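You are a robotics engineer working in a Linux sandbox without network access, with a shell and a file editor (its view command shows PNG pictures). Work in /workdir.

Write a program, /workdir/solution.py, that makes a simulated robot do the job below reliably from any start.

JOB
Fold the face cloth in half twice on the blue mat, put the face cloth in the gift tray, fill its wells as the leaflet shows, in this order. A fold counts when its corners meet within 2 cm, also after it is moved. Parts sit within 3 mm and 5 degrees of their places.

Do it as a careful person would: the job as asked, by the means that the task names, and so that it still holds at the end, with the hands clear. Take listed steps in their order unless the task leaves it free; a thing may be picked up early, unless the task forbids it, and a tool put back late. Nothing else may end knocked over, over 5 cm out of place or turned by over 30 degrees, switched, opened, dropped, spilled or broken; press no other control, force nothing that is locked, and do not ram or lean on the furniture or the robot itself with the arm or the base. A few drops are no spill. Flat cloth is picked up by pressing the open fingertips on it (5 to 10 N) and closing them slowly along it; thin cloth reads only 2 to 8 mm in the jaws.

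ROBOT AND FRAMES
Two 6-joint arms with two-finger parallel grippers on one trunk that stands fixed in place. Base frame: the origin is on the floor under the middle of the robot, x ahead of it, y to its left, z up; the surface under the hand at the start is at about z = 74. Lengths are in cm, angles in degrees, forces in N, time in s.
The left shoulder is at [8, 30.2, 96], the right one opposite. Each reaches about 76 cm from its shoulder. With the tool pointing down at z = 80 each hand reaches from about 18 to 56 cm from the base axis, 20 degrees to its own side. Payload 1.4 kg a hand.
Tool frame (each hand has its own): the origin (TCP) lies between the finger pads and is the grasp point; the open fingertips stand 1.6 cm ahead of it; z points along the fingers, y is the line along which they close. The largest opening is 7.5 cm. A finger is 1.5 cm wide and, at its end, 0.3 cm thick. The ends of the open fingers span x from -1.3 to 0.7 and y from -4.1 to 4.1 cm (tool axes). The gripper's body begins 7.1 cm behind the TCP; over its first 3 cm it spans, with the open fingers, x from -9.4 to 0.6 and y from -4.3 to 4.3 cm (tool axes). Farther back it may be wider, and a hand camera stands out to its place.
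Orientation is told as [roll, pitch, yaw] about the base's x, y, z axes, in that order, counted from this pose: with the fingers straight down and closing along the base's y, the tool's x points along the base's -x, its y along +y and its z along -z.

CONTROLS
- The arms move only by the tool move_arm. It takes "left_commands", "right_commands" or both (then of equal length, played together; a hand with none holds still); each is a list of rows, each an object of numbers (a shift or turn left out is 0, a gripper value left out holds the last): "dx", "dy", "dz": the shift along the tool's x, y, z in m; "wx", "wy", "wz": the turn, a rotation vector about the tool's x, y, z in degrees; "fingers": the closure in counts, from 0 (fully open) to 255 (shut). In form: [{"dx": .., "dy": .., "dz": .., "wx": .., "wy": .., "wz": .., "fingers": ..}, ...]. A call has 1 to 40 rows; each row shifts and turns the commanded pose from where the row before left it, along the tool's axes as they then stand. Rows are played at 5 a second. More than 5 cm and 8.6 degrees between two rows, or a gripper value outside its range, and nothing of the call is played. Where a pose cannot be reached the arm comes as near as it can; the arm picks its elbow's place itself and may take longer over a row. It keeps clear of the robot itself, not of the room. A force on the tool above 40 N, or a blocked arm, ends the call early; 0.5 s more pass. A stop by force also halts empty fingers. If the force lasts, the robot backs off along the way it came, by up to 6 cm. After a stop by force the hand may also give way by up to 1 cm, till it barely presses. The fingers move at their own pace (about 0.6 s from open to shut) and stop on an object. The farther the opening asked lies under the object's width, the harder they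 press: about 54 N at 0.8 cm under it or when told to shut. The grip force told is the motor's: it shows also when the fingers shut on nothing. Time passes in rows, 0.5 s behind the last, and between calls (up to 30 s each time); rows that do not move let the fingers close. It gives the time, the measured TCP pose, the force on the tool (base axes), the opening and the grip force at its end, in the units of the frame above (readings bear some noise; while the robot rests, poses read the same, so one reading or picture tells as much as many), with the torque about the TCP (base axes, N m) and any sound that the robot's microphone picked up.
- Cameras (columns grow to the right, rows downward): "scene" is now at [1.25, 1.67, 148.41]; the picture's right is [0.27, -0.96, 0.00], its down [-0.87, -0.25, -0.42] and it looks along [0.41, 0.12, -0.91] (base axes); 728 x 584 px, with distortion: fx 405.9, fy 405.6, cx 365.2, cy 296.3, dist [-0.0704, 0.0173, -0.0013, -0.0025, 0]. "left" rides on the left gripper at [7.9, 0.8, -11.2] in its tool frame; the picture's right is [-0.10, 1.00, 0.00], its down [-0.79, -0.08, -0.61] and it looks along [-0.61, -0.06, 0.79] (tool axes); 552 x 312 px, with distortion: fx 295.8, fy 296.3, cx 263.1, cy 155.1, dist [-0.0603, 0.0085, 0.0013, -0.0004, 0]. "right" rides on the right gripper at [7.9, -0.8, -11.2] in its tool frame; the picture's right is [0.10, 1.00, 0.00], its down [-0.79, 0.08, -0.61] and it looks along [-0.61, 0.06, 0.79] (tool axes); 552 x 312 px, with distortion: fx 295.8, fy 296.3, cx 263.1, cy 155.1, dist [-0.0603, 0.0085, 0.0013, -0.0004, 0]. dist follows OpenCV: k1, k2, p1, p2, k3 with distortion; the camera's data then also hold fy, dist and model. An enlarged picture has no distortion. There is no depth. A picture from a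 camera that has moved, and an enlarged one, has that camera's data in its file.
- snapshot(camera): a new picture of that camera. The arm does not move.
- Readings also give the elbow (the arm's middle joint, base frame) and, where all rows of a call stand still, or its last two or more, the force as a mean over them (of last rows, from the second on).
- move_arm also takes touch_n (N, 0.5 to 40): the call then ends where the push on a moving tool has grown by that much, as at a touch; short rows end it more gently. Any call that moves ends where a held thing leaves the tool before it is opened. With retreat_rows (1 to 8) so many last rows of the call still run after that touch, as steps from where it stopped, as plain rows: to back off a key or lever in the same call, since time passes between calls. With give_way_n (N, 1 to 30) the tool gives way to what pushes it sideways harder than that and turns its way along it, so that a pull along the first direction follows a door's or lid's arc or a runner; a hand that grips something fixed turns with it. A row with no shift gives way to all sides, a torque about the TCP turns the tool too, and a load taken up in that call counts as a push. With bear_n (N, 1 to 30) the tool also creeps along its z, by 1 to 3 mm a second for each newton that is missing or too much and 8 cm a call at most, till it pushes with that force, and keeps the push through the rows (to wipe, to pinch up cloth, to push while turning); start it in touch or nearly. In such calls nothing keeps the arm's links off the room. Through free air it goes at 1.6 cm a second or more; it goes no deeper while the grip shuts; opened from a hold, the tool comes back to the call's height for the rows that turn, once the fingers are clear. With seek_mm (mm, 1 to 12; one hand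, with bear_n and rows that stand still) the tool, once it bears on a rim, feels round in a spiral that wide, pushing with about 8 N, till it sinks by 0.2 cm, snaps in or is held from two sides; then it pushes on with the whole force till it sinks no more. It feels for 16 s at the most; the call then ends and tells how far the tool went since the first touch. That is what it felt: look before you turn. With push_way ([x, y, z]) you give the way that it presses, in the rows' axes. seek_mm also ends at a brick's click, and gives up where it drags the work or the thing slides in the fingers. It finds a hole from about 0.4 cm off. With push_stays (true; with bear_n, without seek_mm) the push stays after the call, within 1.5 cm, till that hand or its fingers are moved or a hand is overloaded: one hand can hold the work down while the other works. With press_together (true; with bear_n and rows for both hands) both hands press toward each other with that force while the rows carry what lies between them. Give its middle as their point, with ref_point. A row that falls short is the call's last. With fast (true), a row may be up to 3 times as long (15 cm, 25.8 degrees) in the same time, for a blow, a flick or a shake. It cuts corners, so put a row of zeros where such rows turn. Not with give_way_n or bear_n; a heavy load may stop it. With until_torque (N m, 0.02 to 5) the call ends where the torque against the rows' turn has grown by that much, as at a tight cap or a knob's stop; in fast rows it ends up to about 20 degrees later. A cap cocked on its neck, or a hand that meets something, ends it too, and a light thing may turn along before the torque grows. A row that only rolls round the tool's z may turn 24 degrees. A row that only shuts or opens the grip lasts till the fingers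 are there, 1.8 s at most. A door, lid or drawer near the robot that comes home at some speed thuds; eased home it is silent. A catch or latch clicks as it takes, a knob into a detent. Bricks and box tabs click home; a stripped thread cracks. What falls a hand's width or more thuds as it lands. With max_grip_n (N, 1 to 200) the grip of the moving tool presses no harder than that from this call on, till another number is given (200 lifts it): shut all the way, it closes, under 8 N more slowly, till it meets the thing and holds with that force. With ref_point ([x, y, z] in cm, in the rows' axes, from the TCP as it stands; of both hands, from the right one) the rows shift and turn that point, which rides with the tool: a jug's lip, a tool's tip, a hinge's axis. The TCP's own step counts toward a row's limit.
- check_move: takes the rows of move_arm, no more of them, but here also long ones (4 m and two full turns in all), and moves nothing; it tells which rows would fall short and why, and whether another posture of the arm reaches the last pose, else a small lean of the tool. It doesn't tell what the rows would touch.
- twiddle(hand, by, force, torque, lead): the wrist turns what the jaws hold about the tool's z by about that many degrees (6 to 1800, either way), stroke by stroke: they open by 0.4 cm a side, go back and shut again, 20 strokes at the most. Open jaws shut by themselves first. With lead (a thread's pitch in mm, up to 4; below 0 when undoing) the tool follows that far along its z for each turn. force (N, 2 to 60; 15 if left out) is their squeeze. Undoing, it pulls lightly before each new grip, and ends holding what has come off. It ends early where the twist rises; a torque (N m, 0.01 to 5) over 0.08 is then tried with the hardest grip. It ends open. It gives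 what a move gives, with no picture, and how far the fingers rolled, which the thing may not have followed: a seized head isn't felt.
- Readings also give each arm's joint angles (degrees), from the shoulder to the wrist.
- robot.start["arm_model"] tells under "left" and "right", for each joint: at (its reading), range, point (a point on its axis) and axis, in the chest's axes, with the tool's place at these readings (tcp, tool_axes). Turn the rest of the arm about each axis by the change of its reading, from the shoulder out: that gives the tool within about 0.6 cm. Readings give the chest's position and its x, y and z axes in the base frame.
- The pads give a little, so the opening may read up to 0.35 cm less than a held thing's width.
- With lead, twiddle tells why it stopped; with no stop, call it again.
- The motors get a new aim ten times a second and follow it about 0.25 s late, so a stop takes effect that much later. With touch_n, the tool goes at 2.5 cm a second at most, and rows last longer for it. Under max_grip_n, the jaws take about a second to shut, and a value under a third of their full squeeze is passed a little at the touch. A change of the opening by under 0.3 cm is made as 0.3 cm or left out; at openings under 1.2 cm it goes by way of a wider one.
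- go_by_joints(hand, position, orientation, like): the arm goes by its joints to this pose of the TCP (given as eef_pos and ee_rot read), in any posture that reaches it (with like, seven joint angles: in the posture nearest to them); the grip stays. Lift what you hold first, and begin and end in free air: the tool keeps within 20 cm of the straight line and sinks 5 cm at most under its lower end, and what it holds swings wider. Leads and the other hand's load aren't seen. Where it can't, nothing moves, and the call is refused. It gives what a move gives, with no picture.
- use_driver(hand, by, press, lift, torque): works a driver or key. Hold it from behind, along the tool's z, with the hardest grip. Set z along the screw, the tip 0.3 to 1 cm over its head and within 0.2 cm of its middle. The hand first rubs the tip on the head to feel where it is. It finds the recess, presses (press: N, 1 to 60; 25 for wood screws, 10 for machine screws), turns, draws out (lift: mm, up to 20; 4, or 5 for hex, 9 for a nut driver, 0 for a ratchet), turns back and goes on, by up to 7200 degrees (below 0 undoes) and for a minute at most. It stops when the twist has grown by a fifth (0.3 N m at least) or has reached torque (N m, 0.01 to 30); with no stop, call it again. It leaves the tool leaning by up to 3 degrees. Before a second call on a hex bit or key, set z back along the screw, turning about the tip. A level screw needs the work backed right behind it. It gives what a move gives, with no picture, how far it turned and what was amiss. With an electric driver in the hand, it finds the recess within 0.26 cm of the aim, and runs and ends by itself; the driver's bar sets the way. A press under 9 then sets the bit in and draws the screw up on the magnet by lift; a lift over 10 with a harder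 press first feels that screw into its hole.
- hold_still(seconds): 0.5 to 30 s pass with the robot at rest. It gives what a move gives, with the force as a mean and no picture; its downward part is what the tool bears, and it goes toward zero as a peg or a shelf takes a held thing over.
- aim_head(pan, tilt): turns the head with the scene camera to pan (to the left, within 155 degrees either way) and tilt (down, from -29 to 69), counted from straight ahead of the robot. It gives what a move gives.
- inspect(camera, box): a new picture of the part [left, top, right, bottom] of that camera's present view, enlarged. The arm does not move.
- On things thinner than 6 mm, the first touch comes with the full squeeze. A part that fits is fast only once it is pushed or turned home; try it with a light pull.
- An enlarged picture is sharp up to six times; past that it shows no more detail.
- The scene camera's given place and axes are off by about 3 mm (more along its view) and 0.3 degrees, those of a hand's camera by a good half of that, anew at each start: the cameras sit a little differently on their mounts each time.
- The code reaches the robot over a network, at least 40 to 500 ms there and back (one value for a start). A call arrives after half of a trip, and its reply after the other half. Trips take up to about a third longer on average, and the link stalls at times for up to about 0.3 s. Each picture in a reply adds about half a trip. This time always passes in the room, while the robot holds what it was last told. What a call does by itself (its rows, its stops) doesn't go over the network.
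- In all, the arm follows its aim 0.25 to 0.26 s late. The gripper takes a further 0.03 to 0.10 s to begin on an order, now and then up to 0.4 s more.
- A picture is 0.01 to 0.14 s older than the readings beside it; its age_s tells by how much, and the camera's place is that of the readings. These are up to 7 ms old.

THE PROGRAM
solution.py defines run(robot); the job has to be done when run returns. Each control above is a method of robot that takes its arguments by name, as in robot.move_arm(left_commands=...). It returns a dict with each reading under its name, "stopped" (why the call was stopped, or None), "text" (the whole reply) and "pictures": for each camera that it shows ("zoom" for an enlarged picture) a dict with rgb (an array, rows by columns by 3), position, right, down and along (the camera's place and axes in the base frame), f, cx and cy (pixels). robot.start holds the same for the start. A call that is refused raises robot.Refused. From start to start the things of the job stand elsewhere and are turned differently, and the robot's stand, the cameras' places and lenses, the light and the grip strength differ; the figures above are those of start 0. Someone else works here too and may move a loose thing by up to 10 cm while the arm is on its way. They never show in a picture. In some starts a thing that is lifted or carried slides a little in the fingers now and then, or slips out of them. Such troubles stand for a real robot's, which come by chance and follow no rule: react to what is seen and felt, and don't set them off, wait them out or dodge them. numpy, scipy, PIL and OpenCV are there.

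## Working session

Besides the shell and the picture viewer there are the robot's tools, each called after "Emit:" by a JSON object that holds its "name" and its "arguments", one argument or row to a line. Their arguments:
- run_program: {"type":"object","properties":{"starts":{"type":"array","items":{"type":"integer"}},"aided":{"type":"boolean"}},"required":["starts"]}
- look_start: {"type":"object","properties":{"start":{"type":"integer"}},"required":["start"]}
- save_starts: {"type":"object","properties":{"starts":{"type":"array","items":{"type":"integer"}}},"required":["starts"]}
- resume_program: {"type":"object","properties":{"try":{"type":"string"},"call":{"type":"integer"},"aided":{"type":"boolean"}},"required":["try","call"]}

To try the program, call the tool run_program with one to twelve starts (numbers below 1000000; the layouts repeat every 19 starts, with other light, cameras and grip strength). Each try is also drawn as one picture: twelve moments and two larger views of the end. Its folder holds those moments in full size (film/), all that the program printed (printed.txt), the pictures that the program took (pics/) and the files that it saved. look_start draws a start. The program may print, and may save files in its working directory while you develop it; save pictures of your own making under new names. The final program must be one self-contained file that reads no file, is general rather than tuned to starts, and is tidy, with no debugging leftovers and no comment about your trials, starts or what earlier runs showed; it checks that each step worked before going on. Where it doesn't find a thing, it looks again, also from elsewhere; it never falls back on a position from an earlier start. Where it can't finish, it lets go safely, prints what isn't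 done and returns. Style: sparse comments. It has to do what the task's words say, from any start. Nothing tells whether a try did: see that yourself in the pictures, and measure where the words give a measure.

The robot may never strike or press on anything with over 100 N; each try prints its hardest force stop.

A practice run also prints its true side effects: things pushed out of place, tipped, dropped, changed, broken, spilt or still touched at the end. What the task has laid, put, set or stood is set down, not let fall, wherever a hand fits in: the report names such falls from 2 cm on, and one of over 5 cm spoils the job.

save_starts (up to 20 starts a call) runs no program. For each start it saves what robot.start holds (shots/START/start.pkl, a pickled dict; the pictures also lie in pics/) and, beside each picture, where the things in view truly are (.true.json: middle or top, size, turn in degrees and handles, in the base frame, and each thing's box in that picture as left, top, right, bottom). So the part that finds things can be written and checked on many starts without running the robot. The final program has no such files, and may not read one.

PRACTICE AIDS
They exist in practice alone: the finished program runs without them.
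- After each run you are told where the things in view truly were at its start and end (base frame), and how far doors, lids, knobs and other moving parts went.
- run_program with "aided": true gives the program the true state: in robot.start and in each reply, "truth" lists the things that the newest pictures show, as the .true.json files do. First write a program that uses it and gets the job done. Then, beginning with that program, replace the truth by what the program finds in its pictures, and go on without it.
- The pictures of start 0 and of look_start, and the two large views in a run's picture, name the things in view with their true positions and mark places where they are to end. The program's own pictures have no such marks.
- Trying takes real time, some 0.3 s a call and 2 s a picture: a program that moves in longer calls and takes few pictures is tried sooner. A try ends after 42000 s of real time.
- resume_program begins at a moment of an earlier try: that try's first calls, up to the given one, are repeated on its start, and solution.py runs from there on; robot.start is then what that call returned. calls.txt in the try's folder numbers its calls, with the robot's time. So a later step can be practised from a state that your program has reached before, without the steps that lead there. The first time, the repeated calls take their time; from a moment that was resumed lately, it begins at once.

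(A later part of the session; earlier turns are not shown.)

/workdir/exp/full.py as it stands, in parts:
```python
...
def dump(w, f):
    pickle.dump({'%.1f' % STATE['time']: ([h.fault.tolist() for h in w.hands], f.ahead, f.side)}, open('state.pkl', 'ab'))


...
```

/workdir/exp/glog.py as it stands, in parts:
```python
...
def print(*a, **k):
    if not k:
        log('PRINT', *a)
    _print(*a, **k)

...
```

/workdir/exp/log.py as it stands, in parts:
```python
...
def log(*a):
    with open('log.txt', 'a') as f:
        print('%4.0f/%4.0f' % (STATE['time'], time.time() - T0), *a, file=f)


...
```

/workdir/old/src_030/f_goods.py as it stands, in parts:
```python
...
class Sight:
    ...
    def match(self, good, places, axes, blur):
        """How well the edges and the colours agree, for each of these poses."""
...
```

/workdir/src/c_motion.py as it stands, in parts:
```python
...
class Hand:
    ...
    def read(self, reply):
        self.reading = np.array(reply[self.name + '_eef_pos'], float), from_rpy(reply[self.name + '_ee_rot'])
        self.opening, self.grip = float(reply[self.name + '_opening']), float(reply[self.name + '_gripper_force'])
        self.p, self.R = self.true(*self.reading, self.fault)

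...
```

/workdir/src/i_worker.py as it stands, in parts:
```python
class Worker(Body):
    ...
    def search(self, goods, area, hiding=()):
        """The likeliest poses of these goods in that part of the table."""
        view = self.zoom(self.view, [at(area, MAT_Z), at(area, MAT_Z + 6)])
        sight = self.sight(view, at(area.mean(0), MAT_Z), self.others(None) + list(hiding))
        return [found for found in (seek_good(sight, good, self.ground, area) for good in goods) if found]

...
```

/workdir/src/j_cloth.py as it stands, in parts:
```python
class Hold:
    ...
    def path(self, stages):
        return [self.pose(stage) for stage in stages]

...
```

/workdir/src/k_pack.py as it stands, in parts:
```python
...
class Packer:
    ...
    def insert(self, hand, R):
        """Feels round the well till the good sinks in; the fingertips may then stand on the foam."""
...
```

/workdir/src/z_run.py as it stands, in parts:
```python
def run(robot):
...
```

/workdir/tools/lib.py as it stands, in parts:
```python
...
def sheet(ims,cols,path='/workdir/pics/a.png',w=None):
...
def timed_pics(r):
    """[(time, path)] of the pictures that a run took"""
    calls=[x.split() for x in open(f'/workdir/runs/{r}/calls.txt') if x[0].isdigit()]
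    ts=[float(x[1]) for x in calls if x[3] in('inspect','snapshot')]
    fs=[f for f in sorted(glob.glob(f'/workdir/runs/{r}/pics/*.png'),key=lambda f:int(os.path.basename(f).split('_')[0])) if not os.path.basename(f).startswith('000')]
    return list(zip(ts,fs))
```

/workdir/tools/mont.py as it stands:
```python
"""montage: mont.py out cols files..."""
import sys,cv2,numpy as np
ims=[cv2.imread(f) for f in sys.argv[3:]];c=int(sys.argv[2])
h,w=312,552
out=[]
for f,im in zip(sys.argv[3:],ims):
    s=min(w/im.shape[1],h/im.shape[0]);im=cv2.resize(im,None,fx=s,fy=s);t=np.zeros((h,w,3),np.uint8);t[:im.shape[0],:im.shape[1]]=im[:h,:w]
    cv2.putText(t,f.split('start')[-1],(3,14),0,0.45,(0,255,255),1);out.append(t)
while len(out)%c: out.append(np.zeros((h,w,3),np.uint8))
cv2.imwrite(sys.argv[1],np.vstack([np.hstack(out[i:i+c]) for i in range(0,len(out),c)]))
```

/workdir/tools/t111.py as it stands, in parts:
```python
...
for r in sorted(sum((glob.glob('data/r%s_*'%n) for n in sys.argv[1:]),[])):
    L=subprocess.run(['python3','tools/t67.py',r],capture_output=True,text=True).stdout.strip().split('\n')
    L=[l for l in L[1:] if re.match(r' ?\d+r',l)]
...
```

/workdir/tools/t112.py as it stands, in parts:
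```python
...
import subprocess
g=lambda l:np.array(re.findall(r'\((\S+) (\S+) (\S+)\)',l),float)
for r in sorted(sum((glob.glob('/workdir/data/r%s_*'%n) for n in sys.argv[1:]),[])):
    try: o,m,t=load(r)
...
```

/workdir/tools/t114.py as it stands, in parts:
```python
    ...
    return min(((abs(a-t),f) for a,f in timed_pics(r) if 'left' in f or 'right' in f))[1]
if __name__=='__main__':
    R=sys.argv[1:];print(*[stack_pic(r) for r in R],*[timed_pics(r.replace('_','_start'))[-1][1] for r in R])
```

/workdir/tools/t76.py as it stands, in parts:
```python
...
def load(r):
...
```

View /workdir/pics/a.png

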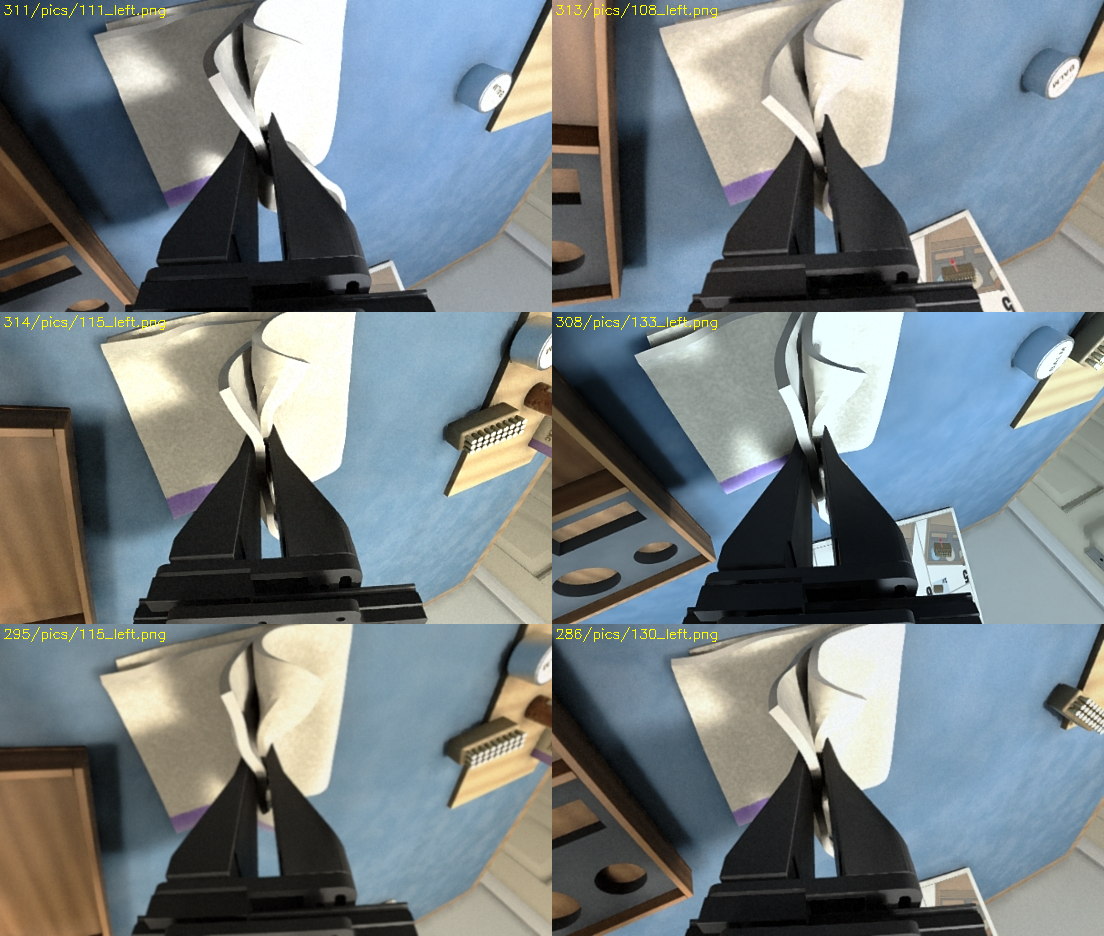

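```bash
cd /workdir && cat > tools/t115.py <<'Q'
"""second fold: stage positions vs landing"""
import sys,glob,subprocess,re,numpy as np,pickle,os
np.set_printoptions(precision=2,suppress=True,linewidth=200)
g=lambda l:np.array(re.findall(r'\((\S+) (\S+) (\S+)\)',l),float)
def stages(r):
    L=subprocess.run(['python3','tools/t67.py',r],capture_output=True,text=True).stdout.strip().split('\n')
    side=int(L[0].split()[3]);n=sum('sighted' in l for l in L)
    L=[l for l in L[1:] if re.match(r' ?\d+r',l)]
    o=[float(re.search(r' o(\S+)',l)[1]) for l in L]
    p=[n for n,l in enumerate(L) if l.startswith('10r') and o[n]<1.5 and o[n-1]>4][-1]
    k=[n for n in range(p,len(L)) if o[n]>4][0]
    q=p+1+(L[p+2].startswith(' 1r'))
    return dict(side=side,n=n,o=o[q],contact=g(L[p-1]),pinch=g(L[p]),lift=g(L[q]),up=g(L[q+1]),over=g(L[q+2]),pre=g(L[k-1]),open=g(L[k]),end=g(L[-1]))
if __name__=='__main__':
    D={}
    for r in sorted(sum((glob.glob('data/r%s_*'%n) for n in sys.argv[1:]),[])):
        try: D[r[6:]]=stages(r)
        except Exception as e: print(r,repr(e))
    pickle.dump(D,open('data/t115.pkl','wb'))
Q
python3 tools/t115.py 036 037 038 039 040; cat > /tmp/a.py <<'Q'
import pickle,numpy as np
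np.set_printoptions(precision=2,suppress=True,linewidth=200)
D=pickle.load(open('/workdir/data/t115.pkl','rb'))
rows=[]
for k,d in D.items():
    e=d['end'];err=(e[3,1]+e[4,1]-e[1,1]-e[2,1])/2
    c,l,p,o=d['contact'],d['lift'],d['pre'],d['over']
    hz=lambda s:d[s][0,2]-c[0,2]
    r=dict(err=err,u=e[4,1]-e[2,1],v=e[3,1]-e[1,1],o=d['o'],l3=l[3,2]-hz('lift'),l0=l[4,2]-hz('lift'),up3=d['up'][3,2]-hz('up'),up0=d['up'][4,2]-hz('up'),
      pre3=p[3,1]-p[2,1],pre31=p[3,1]-p[1,1],pre0=p[4,1]-p[2,1],z3=p[3,2],z0=p[4,2],open3=d['open'][3,1]-p[2,1],open0=d['open'][4,1]-p[2,1],y3=l[3,1]-c[4,1],y0=l[4,1]-c[4,1],
      zc=c[0,2],asP=c[3,1]-c[4,1],asR=c[2,1]-c[1,1],apos=c[0,0]-c[4,0],a3=p[3,0]-p[2,0])
    rows.append((k,r))
K=list(rows[0][1])
print(' '*8,*[k.rjust(5) for k in K])
for k,r in sorted(rows,key=lambda x:x[1]['err']): print(k,*['%5.1f'%r[x] if x!='o' else '%5.2f'%r[x] for x in K])
Q
python3 /tmp/a.py
```

```text
           err     u     v     o    l3    l0   up3   up0  pre3 pre31  pre0    z3    z0 open3 open0    y3    y0    zc   asP   asR  apos    a3
039_303  -1.4  -3.2   0.4  0.48   3.6   1.7   3.3   2.0  -1.1  -0.3  -4.5   3.4   4.7  -0.7  -3.5   3.4   2.0   1.6   1.4   0.9   4.3   0.9
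038_276  -0.6  -1.8   0.7  0.61   3.0   1.7   2.7   1.5  -2.2  -0.8  -3.4   5.5   4.5  -1.0  -2.0   4.8   3.1   1.3   1.7   1.5   4.5  -0.4
036_233  -0.5  -0.4  -0.6  0.66   2.2   1.1   2.2   1.1  -1.9  -1.9  -4.4   4.7   4.5  -0.7  -1.2   3.4   2.1   1.6   2.3  -0.0   3.9   1.8
039_295  -0.5  -1.3   0.4  0.69   3.2  -0.3   3.3   0.7  -2.1  -1.2  -6.6   5.0   4.6  -0.9  -1.8   3.1   0.6   1.9   1.4   0.9   4.6  -0.3
039_298  -0.3  -1.0   0.4  0.74   2.8   0.8   2.8   1.1  -2.3  -1.2  -5.5   5.4   4.8  -1.2  -2.0   3.2   1.4   1.4   1.5   1.1   4.1  -0.9
036_235  -0.2  -0.9   0.4  0.59   3.0   0.1   3.0   0.3  -1.0  -0.9  -5.7   4.5   4.0  -0.2  -1.3   2.7   1.0   1.6   1.0   0.2   4.5   0.2
036_244  -0.2  -1.0   0.5  0.78   1.9   0.8   2.2   0.9  -5.0  -5.0  -6.0   5.4   4.2  -0.5  -1.6   1.5   1.2   1.7   0.5  -0.0   3.8   2.0
040_309  -0.2  -1.0   0.7  0.84   2.9   0.6   2.9   0.7  -1.3  -1.1  -3.7   5.0   3.6  -0.1  -1.9   3.3   3.3   1.8   1.7   0.1   4.5   1.9
036_230  -0.1  -0.3   0.2  0.63   2.1   1.2   2.1   1.5  -1.4  -0.3  -4.2   3.7   5.0  -0.8  -0.5   4.2   2.2   1.6   2.2   1.1   4.0   0.2
037_253  -0.1  -1.3   1.2  1.00   1.8   0.8   3.0   1.7  -3.5  -2.6  -4.5   5.1   4.8  -0.3  -2.0   1.1   1.0   1.6   0.7   1.2   4.6  -0.1
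038_279  -0.1  -1.1   1.0  0.67   3.1   0.4   3.2   0.5  -1.8  -0.9  -5.8   5.5   4.3  -0.6  -1.9   3.3   1.3   1.4   1.5   1.0   4.1  -0.3
038_283  -0.1  -0.7   0.6  0.70   2.6  -0.3   2.6  -0.1  -1.5  -0.2  -6.1   3.9   4.1  -0.8  -2.4   2.6   0.9   1.8   1.6   1.4   3.2  -1.2
036_228  -0.0  -0.6   0.5  0.67   3.2   0.3   3.2   0.4  -1.8  -0.9  -5.7   4.9   3.9  -0.8  -1.4   3.4   1.2   1.7   1.7   1.0   4.6  -0.5
040_314   0.0  -0.3   0.4  0.65   3.4   0.1   3.1   0.5  -1.4  -1.2  -5.5   4.7   3.7  -0.5  -1.2   4.4   1.2   1.9   1.8   0.2   3.9   0.9
036_245   0.1  -0.8   1.0  0.68   2.5   1.3   2.4   1.6  -0.8   0.1  -5.9   4.0   5.0  -0.2  -1.4   2.6   0.7   1.7   1.4   0.8   3.8   0.4
037_260   0.1  -0.5   0.7  0.62   3.1   0.8   3.1   0.9  -1.5  -1.0  -5.1   5.1   4.3  -0.4  -1.4   2.8   1.2   1.4   1.3   0.4   4.2  -0.4
037_265   0.1  -0.9   1.2  0.93   2.6   1.0   2.5   1.0  -2.9  -2.2  -4.1   5.6   4.6  -0.2  -1.3   2.2   2.1   1.5   0.8   0.8   4.1   0.3
036_243   0.2  -0.6   1.0  0.75   3.0   0.2   3.3   0.4  -1.8  -1.2  -5.8   5.4   3.7  -0.2  -1.1   3.0   1.3   2.0   1.4   0.6   4.7   0.2
038_266   0.2  -0.7   1.1  0.63   3.1   0.4   2.7   0.4  -1.7  -0.3  -5.3   5.0   4.5  -0.9  -1.8   4.5   1.5   1.2   1.6   1.4   3.8  -0.4
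039_296   0.2  -0.7   1.1  0.72   3.2   0.8   3.2   0.9  -1.6  -0.9  -5.3   5.5   4.5  -0.2  -1.6   2.8   1.6   1.6   1.1   0.8   4.0  -0.5
040_312   0.2  -0.7   1.1  0.86   1.4   1.1   2.6   2.2  -1.7  -1.0  -3.2   4.6   5.1   0.1  -1.0   2.0   1.4   1.7   1.5   0.7   3.8  -0.6
039_300   0.3  -0.8   1.4  0.73   3.0   2.9   3.2   3.0  -1.3  -0.3  -2.2   5.0   5.1  -0.1  -1.2   2.9   2.4   1.8   1.3   1.1   4.3  -0.2
040_308   0.3  -0.4   1.0  0.66   2.9   0.1   2.9   0.4  -1.5  -0.8  -5.5   5.1   3.7  -0.4  -1.4   2.8   1.2   1.4   1.3   0.7   3.7  -0.7
040_321   0.3  -0.7   1.4  0.68   3.3   2.4   3.4   2.9  -2.0  -1.3  -3.4   6.1   6.1   0.1  -0.9   3.2   1.5   1.7   1.1   0.8   4.1   0.9
039_301   0.4  -0.9   1.7  0.85   2.4  -0.2   2.6  -0.9  -2.8  -1.9  -5.5   5.3   4.7  -0.3  -1.6   3.4   3.9   1.8   1.0   0.9   3.6   0.6
037_259   0.4  -0.6   1.4  0.65   2.5   0.3   2.8   0.5  -1.8  -0.2  -5.5   4.9   4.3  -0.7  -1.8   2.8   1.5   1.9   1.7   1.7   4.6  -0.7
037_261   0.4  -0.5   1.4  0.72   3.3   0.8   3.1   1.0  -1.5  -0.4  -5.3   5.0   4.3  -0.5  -1.6   3.6   1.6   1.5   1.5   1.3   4.3   0.1
040_310   0.5  -0.6   1.5  0.60   3.7   0.1   3.7   0.6  -1.3  -0.7  -6.0   5.8   4.0   0.2  -1.1   3.0   0.9   1.8   0.7   0.7   4.1   0.5
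039_288   0.5  -0.7   1.6  0.71   2.8  -0.1   3.0   0.1  -1.6  -0.2  -6.4   4.7   3.4  -0.7  -2.0   3.0   1.3   1.5   1.5   1.5   4.0   0.2
040_305   0.5  -1.0   2.0  0.81   2.9   1.1   3.0   1.2  -1.8  -1.4  -2.1   5.2   3.6   0.4  -1.3   3.8   4.3   1.6   1.1   0.4   3.7   1.1
037_249   0.5  -0.7   1.7  0.74   3.8   0.1   3.5   0.2  -1.4  -0.2  -5.8   5.5   3.5  -0.3  -1.3   3.8   0.9   1.7   1.3   1.3   3.9  -0.1
040_306   0.5  -0.2   1.2  0.59   3.5   1.2   3.1   1.2  -1.2  -0.6  -4.7   5.0   4.5  -0.4  -1.6   3.8   1.8   1.7   1.3   0.6   3.7   0.8
038_280   0.5  -0.4   1.4  0.65   3.1   0.3   3.0   0.6  -1.8  -0.4  -5.8   5.1   4.4  -0.8  -2.1   3.8   1.5   1.4   1.7   1.6   3.6   0.2
037_256   0.5  -0.6   1.7  0.65   3.8   0.6   3.8   0.7  -1.1  -0.4  -5.4   6.0   4.7  -0.2  -2.1   3.6   1.4   1.5   0.9   1.0   3.5   0.9
036_231   0.6  -0.5   1.6  0.70   2.9   2.1   2.9   2.2  -1.7  -0.7  -3.4   5.1   5.2  -0.3  -1.3   3.8   2.5   1.5   1.4   1.1   4.3   0.8
037_247   0.6  -0.5   1.7  0.65   3.0   0.4   3.1   0.7  -1.5  -0.3  -5.7   4.8   3.9  -0.4  -1.8   3.2   1.5   1.7   1.5   1.3   3.8   0.3
039_302   0.6  -0.2   1.5  0.64   3.0   0.2   2.7   0.2  -0.6   0.4  -5.6   4.3   3.9   0.2  -1.5   3.0   0.8   1.6   1.3   1.0   3.5  -0.3
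037_251   0.7  -0.2   1.5  0.70   2.8   0.0   2.9   0.3  -1.2  -0.3  -5.7   4.8   3.8  -0.2  -1.6   2.5   1.1   1.5   1.4   0.9   3.0   0.1
037_257   0.7  -0.5   1.9  0.70   3.2   0.3   3.3   0.5  -1.6  -0.3  -5.8   5.5   4.4  -0.3  -1.7   2.9   1.2   1.5   1.5   1.5   3.4   0.0
039_294   0.7  -0.5   2.0  0.73   4.0   0.3   3.9   0.5  -1.4  -0.5  -5.5   6.1   4.5  -0.2  -1.9   3.4   1.0   1.8   1.1   1.1   4.2   1.2
040_307   0.8  -0.2   1.7  0.63   3.2   0.3   3.1   0.4  -1.7  -0.7  -4.7   6.0   4.5  -0.2  -1.7   3.7   2.1   1.2   1.2   1.1   3.9   0.7
038_278   0.8  -0.4   2.0  0.68   3.1   0.3   3.3   0.3  -1.3  -0.1  -5.5   5.7   4.2   0.0  -1.4   2.9   1.4   1.6   1.4   1.2   3.3   0.1
039_293   0.8  -0.2   1.9  0.73   3.0   0.2   3.1   0.4  -1.4  -0.3  -5.4   5.8   4.2  -0.1  -1.6   3.0   1.3   1.2   1.4   1.1   3.2  -0.3
036_240   0.9  -0.5   2.2  0.61   3.2   2.5   3.0   2.9  -0.5   1.2  -3.8   4.1   5.4   0.2  -2.2   4.7   2.6   1.8   1.6   1.7   4.5  -0.4
037_255   0.9  -0.3   2.0  0.62   3.3   0.5   3.4   1.0  -1.0  -0.2  -5.7   5.1   3.8   0.3  -1.4   3.2   1.4   1.9   1.4   1.0   3.6   0.8
036_239   0.9  -0.4   2.2  0.76   2.1   1.5   2.1   1.3  -4.5  -3.9  -4.9   5.9   5.3   0.5  -0.9   1.6   1.5   1.6   0.3   0.7   4.7   0.5
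036_232   0.9   0.1   1.8  0.79   1.3  -0.3   1.7   0.1  -4.7  -4.3  -5.3   5.1   3.6   0.2  -0.8   1.4   2.0   1.3   0.8   0.3   3.5   0.2
039_291   1.2   0.2   2.2  0.74   3.3   3.1   3.4   3.0  -1.3  -0.3  -2.5   5.9   6.3   0.4  -0.4   2.8   2.4   1.3   1.0   1.1   3.4   0.0
036_237   1.3   0.3   2.3  0.70   3.2   0.3   3.4   0.5  -0.7   0.0  -5.1   6.1   4.8   0.2  -1.6   2.5   1.1   1.2   1.1   0.7   3.2   0.8
039_286   1.4   0.4   2.4  0.68   2.9   0.6   3.1   0.6  -0.8   0.2  -5.4   5.3   4.3   0.2  -1.8   3.3   1.5   1.4   1.3   1.2   3.4   0.9
040_311   1.4   0.4   2.4  0.72   3.9   0.2   3.6   0.4  -0.7  -0.1  -5.1   6.0   4.3   0.3  -1.5   3.8   1.3   1.2   0.7   0.5   4.7   0.2
037_248   1.5   0.4   2.5  0.70   3.5   0.3   3.6   0.5  -0.9   0.1  -5.3   5.9   4.4   0.3  -1.4   2.9   1.2   1.2   1.1   1.1   4.1   1.0
040_313   1.5   0.4   2.5  0.70   3.9   0.2   3.8   0.4  -0.4   0.3  -5.2   5.6   4.0   0.5  -1.2   3.9   1.2   1.7   1.0   0.8   3.6   1.1
040_304   1.8   0.8   2.7  0.76   2.1   0.1   2.4   0.1  -3.5  -2.7  -4.7   6.2   4.2  -0.5  -2.9   2.7   3.7   1.4   1.0   0.8   2.9   1.0
```

```bash
cd /workdir && cat >> /tmp/a.py <<'Q'
import itertools
print()
ok=[(k,r) for k,r in rows if .55<r['o']<.78 and r['pre3']>-2.6]
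X=np.array([[r[k] for k in K] for _,r in ok]);run=np.array([int(k[:3]) for k,_ in ok])
er={36:.5,37:.25,38:.25,39:.25,40:.6}
X=np.c_[X,[er[n] for n in run],X[:,K.index('asP')]-X[:,K.index('asR')]];K2=K+['run','slack']
def cv(y,A):
    A=np.c_[A,np.ones(len(A))];H=A@np.linalg.pinv(A);res=(y-H@y)/(1-np.diag(H));return res.std(),np.linalg.pinv(A)@y
y=X[:,0];print(len(y),y.std())
for pool in (K2[3:],['o','zc','asP','asR','apos','run','slack']):
  for n in (1,2,3,4):
    out=sorted((cv(y,X[:,[K2.index(c) for c in cs]])[0],cs) for cs in itertools.combinations([p for p in pool if 'open' not in p],n))[:4]
    for s,cs in out: print('%.2f'%s,cs,cv(y,X[:,[K2.index(c) for c in cs]])[1])
Q
python3 /tmp/a.py | sed -n '/^$/,$p'
```

```text
43 0.5166769889115839
0.39 ('pre3',) [0.79 1.55]
0.41 ('pre31',) [0.64 0.75]
0.45 ('up3',) [ 0.74 -1.84]
0.46 ('slack',) [-0.6   0.68]
0.27 ('pre31', 'z3') [ 0.72  0.47 -1.67]
0.29 ('pre3', 'z3') [ 0.83  0.42 -0.58]
0.32 ('up3', 'pre31') [ 0.64  0.58 -1.27]
0.34 ('up3', 'pre3') [ 0.53  0.67 -0.28]
0.24 ('pre31', 'z3', 'a3') [ 0.73  0.41  0.22 -1.37]
0.24 ('pre3', 'z3', 'asR') [ 0.88  0.44  0.41 -1.02]
0.24 ('pre3', 'pre31', 'z3') [ 0.43  0.45  0.46 -1.13]
0.24 ('pre31', 'z3', 'slack') [ 0.95  0.62  0.4  -2.46]
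0.23 ('pre31', 'z3', 'asR', 'a3') [ 0.82  0.43 -0.23  0.16 -1.19]
0.23 ('pre3', 'pre31', 'z3', 'a3') [ 0.26  0.56  0.42  0.15 -1.13]
0.23 ('pre31', 'z3', 'y3', 'a3') [ 0.74  0.39 -0.14  0.24 -0.83]
0.24 ('o', 'pre31', 'z3', 'a3') [ 1.5   0.73  0.37  0.24 -2.16]
0.46 ('slack',) [-0.6   0.68]
0.46 ('asP',) [-0.87  1.65]
0.51 ('apos',) [-0.43  2.15]
0.52 ('zc',) [-0.68  1.52]
0.43 ('asP', 'apos') [-0.85 -0.41  3.24]
0.44 ('apos', 'slack') [-0.38 -0.56  2.15]
0.45 ('asP', 'slack') [-0.57 -0.38  1.39]
0.45 ('asR', 'slack') [-0.57 -0.95  1.39]
0.41 ('apos', 'run', 'slack') [-0.46  1.24 -0.71  2.05]
0.42 ('asP', 'asR', 'apos') [-0.92  0.34 -0.39  2.9 ]
0.42 ('asP', 'apos', 'slack') [-0.59 -0.39 -0.34  2.9 ]
0.42 ('asR', 'apos', 'slack') [-0.59 -0.39 -0.92  2.9 ]
0.40 ('o', 'apos', 'run', 'slack') [ 2.35 -0.45  1.4  -0.68  0.39]
0.41 ('asR', 'apos', 'run', 'slack') [-0.4  -0.44  0.9  -0.91  2.59]
0.41 ('asP', 'apos', 'run', 'slack') [-0.4  -0.44  0.9  -0.52  2.59]
0.41 ('asP', 'asR', 'apos', 'run') [-0.91  0.52 -0.44  0.9   2.59]
```

```bash
cd /workdir && cat tools/lib.py | head -60; cat > tools/t116.py <<'Q'
"""zoom after the first fold"""
import sys,re,glob;sys.path.insert(0,'/workdir/tools')
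from lib import timed_pics
for run in sys.argv[2:]:
    r=run.replace('_','_start');L=open('/workdir/data/r%s/log.txt'%run).read().split('\n')
    t=float([l for l in L if '< quad' in l][int(sys.argv[1])].split('/')[0])
    print(min(((abs(a-t),f) for a,f in timed_pics(r) if 'zoom' in f))[1])
Q
python3 tools/mont.py pics/a.png 2 $(python3 tools/t116.py 0 040_314 040_309 040_311 040_308 036_233 036_230)
```

```text
import json,pickle,glob,os,sys
from PIL import Image
def load(*fs):
    g=sys._getframe(1).f_globals
    for f in fs: exec(compile(open('/workdir/src/'+f+'.py').read(),f,'exec'),g)
def pic(path):
    import numpy as np
    d=json.load(open(path.replace('.png','.json'))); d['rgb']=np.array(Image.open(path).convert('RGB')); return d
def sheet(ims,cols,path='/workdir/pics/a.png',w=None):
    import numpy as np
    ims=[Image.fromarray(np.asarray(i)) if not isinstance(i,Image.Image) else i for i in ims]
    if w: ims=[i.resize((w,int(i.height*w/i.width)),Image.LANCZOS) for i in ims]
    W=max(i.width for i in ims);rows=[ims[k:k+cols] for k in range(0,len(ims),cols)]
    H=[max(i.height for i in r) for r in rows]
    S=Image.new('RGB',(W*min(cols,len(ims)),sum(H)))
    for j,r in enumerate(rows):
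        for k,i in enumerate(r): S.paste(i,(W*k,sum(H[:j])))
    S.save(path)
def asview(d,V):
    v=V.__new__(V); v.__dict__.update(d); return v
def timed_pics(r):
    """[(time, path)] of the pictures that a run took"""
    calls=[x.split() for x in open(f'/workdir/runs/{r}/calls.txt') if x[0].isdigit()]
    ts=[float(x[1]) for x in calls if x[3] in('inspect','snapshot')]
    fs=[f for f in sorted(glob.glob(f'/workdir/runs/{r}/pics/*.png'),key=lambda f:int(os.path.basename(f).split('_')[0])) if not os.path.basename(f).startswith('000')]
    return list(zip(ts,fs))
```

View /workdir/pics/a.png

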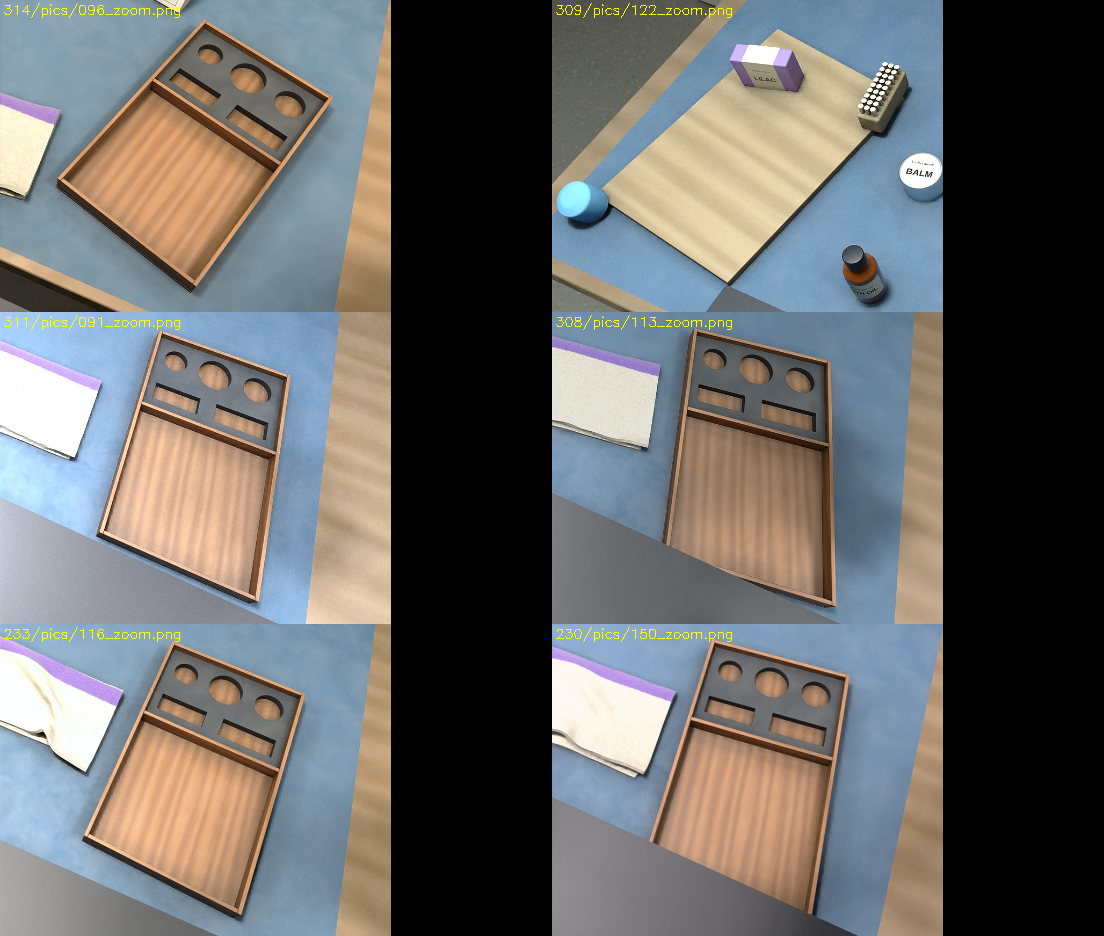

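```bash
cd /workdir && cat > tools/t116.py <<'Q'
"""zoom at the n-th quad"""
import sys,re,glob;sys.path.insert(0,'/workdir/tools')
from lib import timed_pics
def quad_pic(run,n):
    r=run.replace('_','_start');L=open('/workdir/data/r%s/log.txt'%run).read().split('\n')
    t=float([l for l in L if '< quad' in l][n].split('/')[0])
    P=timed_pics(r);k=min((abs(a-t),i) for i,(a,f) in enumerate(P))[1]
    import json,numpy as np
    c=np.array(eval(re.sub(r'(?<=[\d.\]]) +(?=[-\d\[])',',',[l for l in L if '< quad' in l][n].split('quad ')[1].replace('[ ','[').replace(' ]',']')))).mean(0)
    def off(f):
        d=json.load(open(f.replace('.png','.json')));p,a=np.array(d['position']),np.array(d['along']);return np.linalg.norm((p+a*(75-p[2])/a[2])[:2]-c)
    return min((off(f)+0.01*abs(i-k),f) for i,(a,f) in enumerate(P) if 'zoom' in f and abs(i-k)<5)[1]
if __name__=='__main__':
    for run in sys.argv[2:]: print(quad_pic(run,int(sys.argv[1])))
Q
python3 tools/mont.py pics/a.png 2 $(python3 tools/t116.py 0 040_314 040_309 040_311 040_308 036_233 036_230)
```

```text
(no output)
```

View /workdir/pics/a.png

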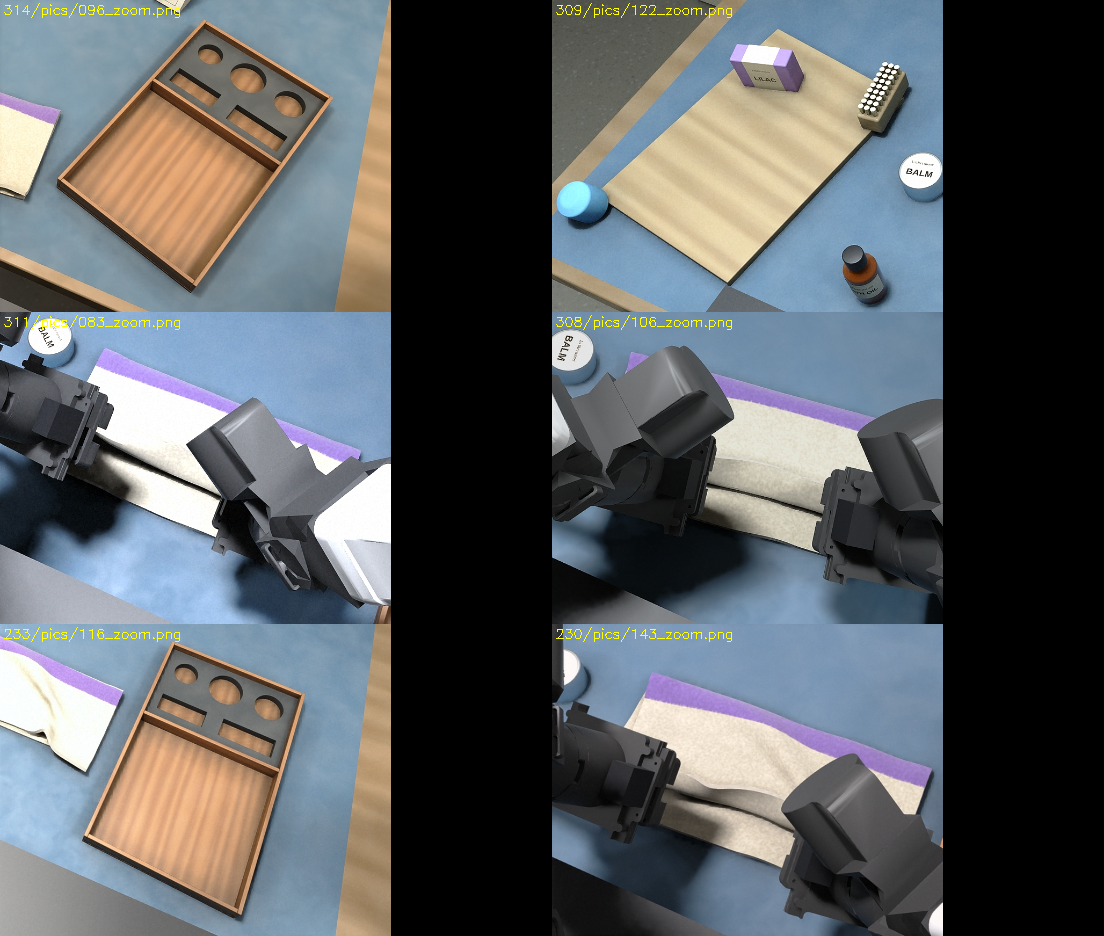

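```bash
cd /workdir && sed -i 's/and abs(i-k)<5)/and -2<=i-k<12)/' tools/t116.py && python3 tools/mont.py pics/a.png 3 $(python3 tools/t116.py 0 040_314 040_309 040_311 040_308 036_233 036_230)
```

```text
(no output)
```

View /workdir/pics/a.png

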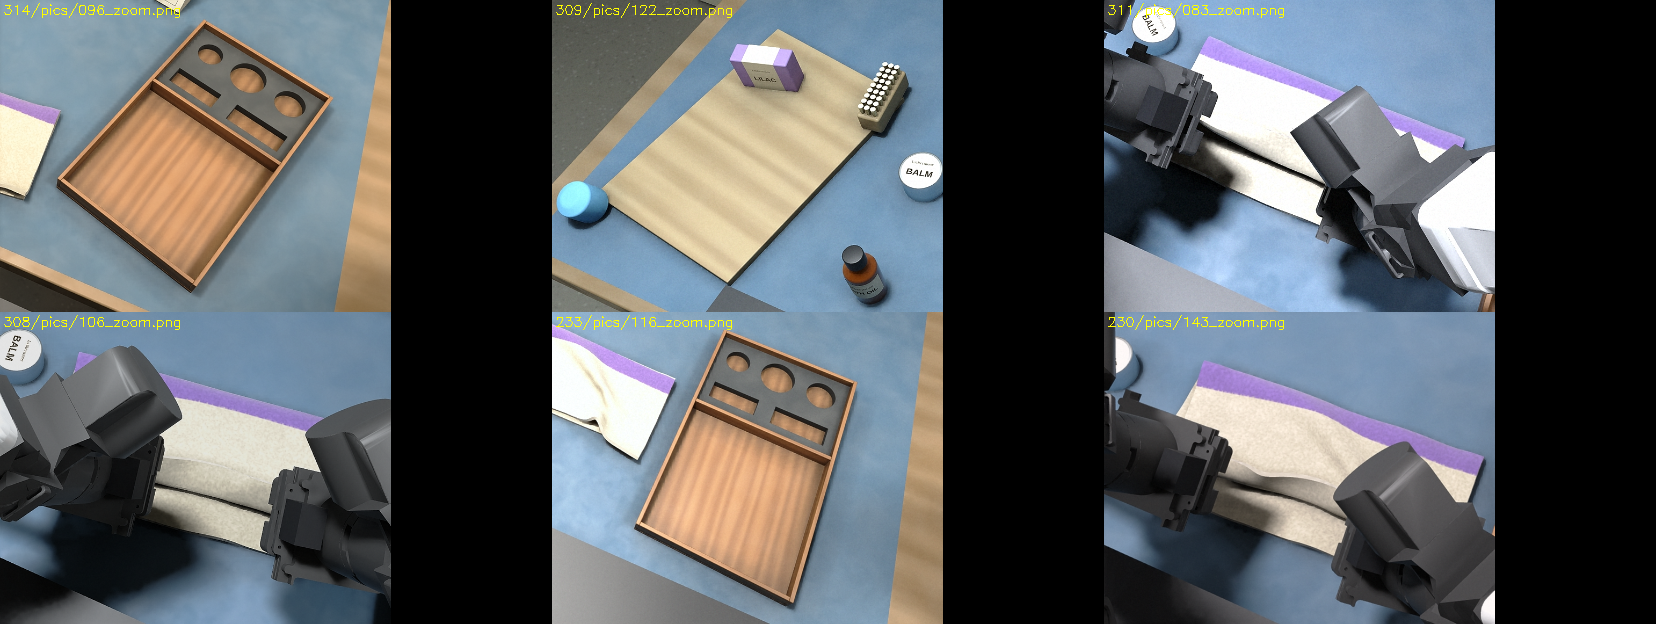

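```bash
cd /workdir && cat runs/040_start314/pics/096_zoom.json | head -c 600; python3 - <<'Q'
import re
s=open('/workdir/tools/t116.py').read()
s=s.replace("p,a=np.array(d['position']),np.array(d['along']);","p=np.array(d['position']);from PIL import Image;W,H=Image.open(f).size;a=np.array(d['along'])+np.array(d['right'])*(W/2-d['cx'])/d['f']+np.array(d['down'])*(H/2-d['cy'])/d['f'];").replace('-2<=i-k<12','0<i-k<14')
open('/workdir/tools/t116.py','w').write(s)
Q
python3 tools/mont.py pics/a.png 3 $(python3 tools/t116.py 0 040_314 040_309 040_311 040_308 036_233 036_230)
```

```text
{"position": [1.69, 2.81, 149.19], "right": [0.4065, -0.9137, 0.0], "down": [-0.7745, -0.3445, -0.5305], "along": [0.4847, 0.2156, -0.8477], "f": 1200.4, "cx": 25.9, "cy": 176.8, "age_s": 0.091}
```

View /workdir/pics/a.png

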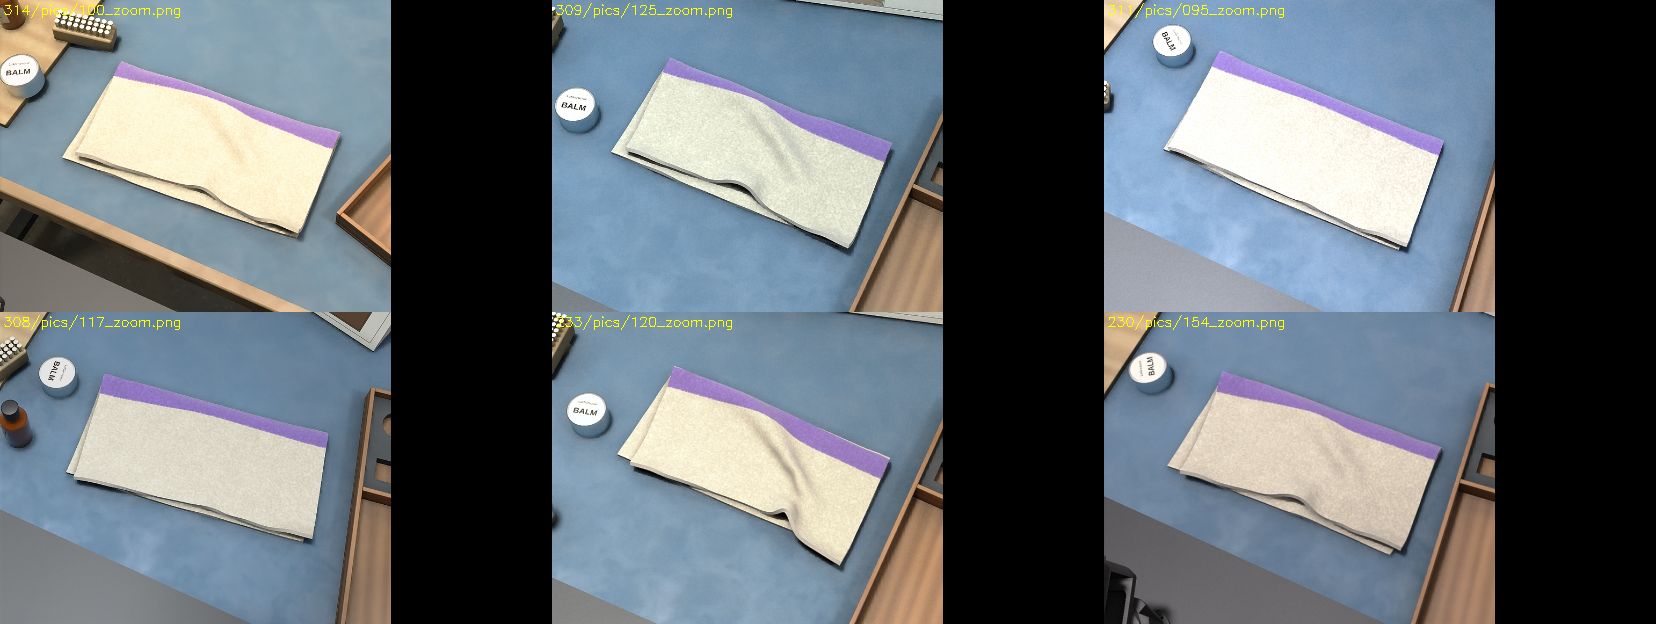

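```bash
cd /workdir && python3 - <<'Q'
import sys;sys.path.insert(0,'tools')
from t116 import quad_pic
from lib import sheet
from PIL import Image
ims=[]
for r in '040_311 040_313 040_314 040_308 039_295 039_296 039_303 040_305 039_302'.split():
    try: f=quad_pic(r,-1)
    except Exception as e: print(r,e);continue
    im=Image.open(f);print(f,im.size);ims.append(im)
sheet(ims,3,w=560)
Q
```

```text
/workdir/runs/040_start311/pics/127_zoom.png (728, 581)
/workdir/runs/040_start313/pics/123_zoom.png (728, 581)
/workdir/runs/040_start314/pics/129_zoom.png (728, 581)
/workdir/runs/040_start308/pics/147_zoom.png (728, 581)
/workdir/runs/039_start295/pics/129_zoom.png (728, 581)
/workdir/runs/039_start296/pics/125_zoom.png (728, 581)
/workdir/runs/039_start303/pics/176_zoom.png (728, 581)
/workdir/runs/040_start305/pics/129_zoom.png (728, 581)
/workdir/runs/039_start302/pics/121_zoom.png (728, 581)
```

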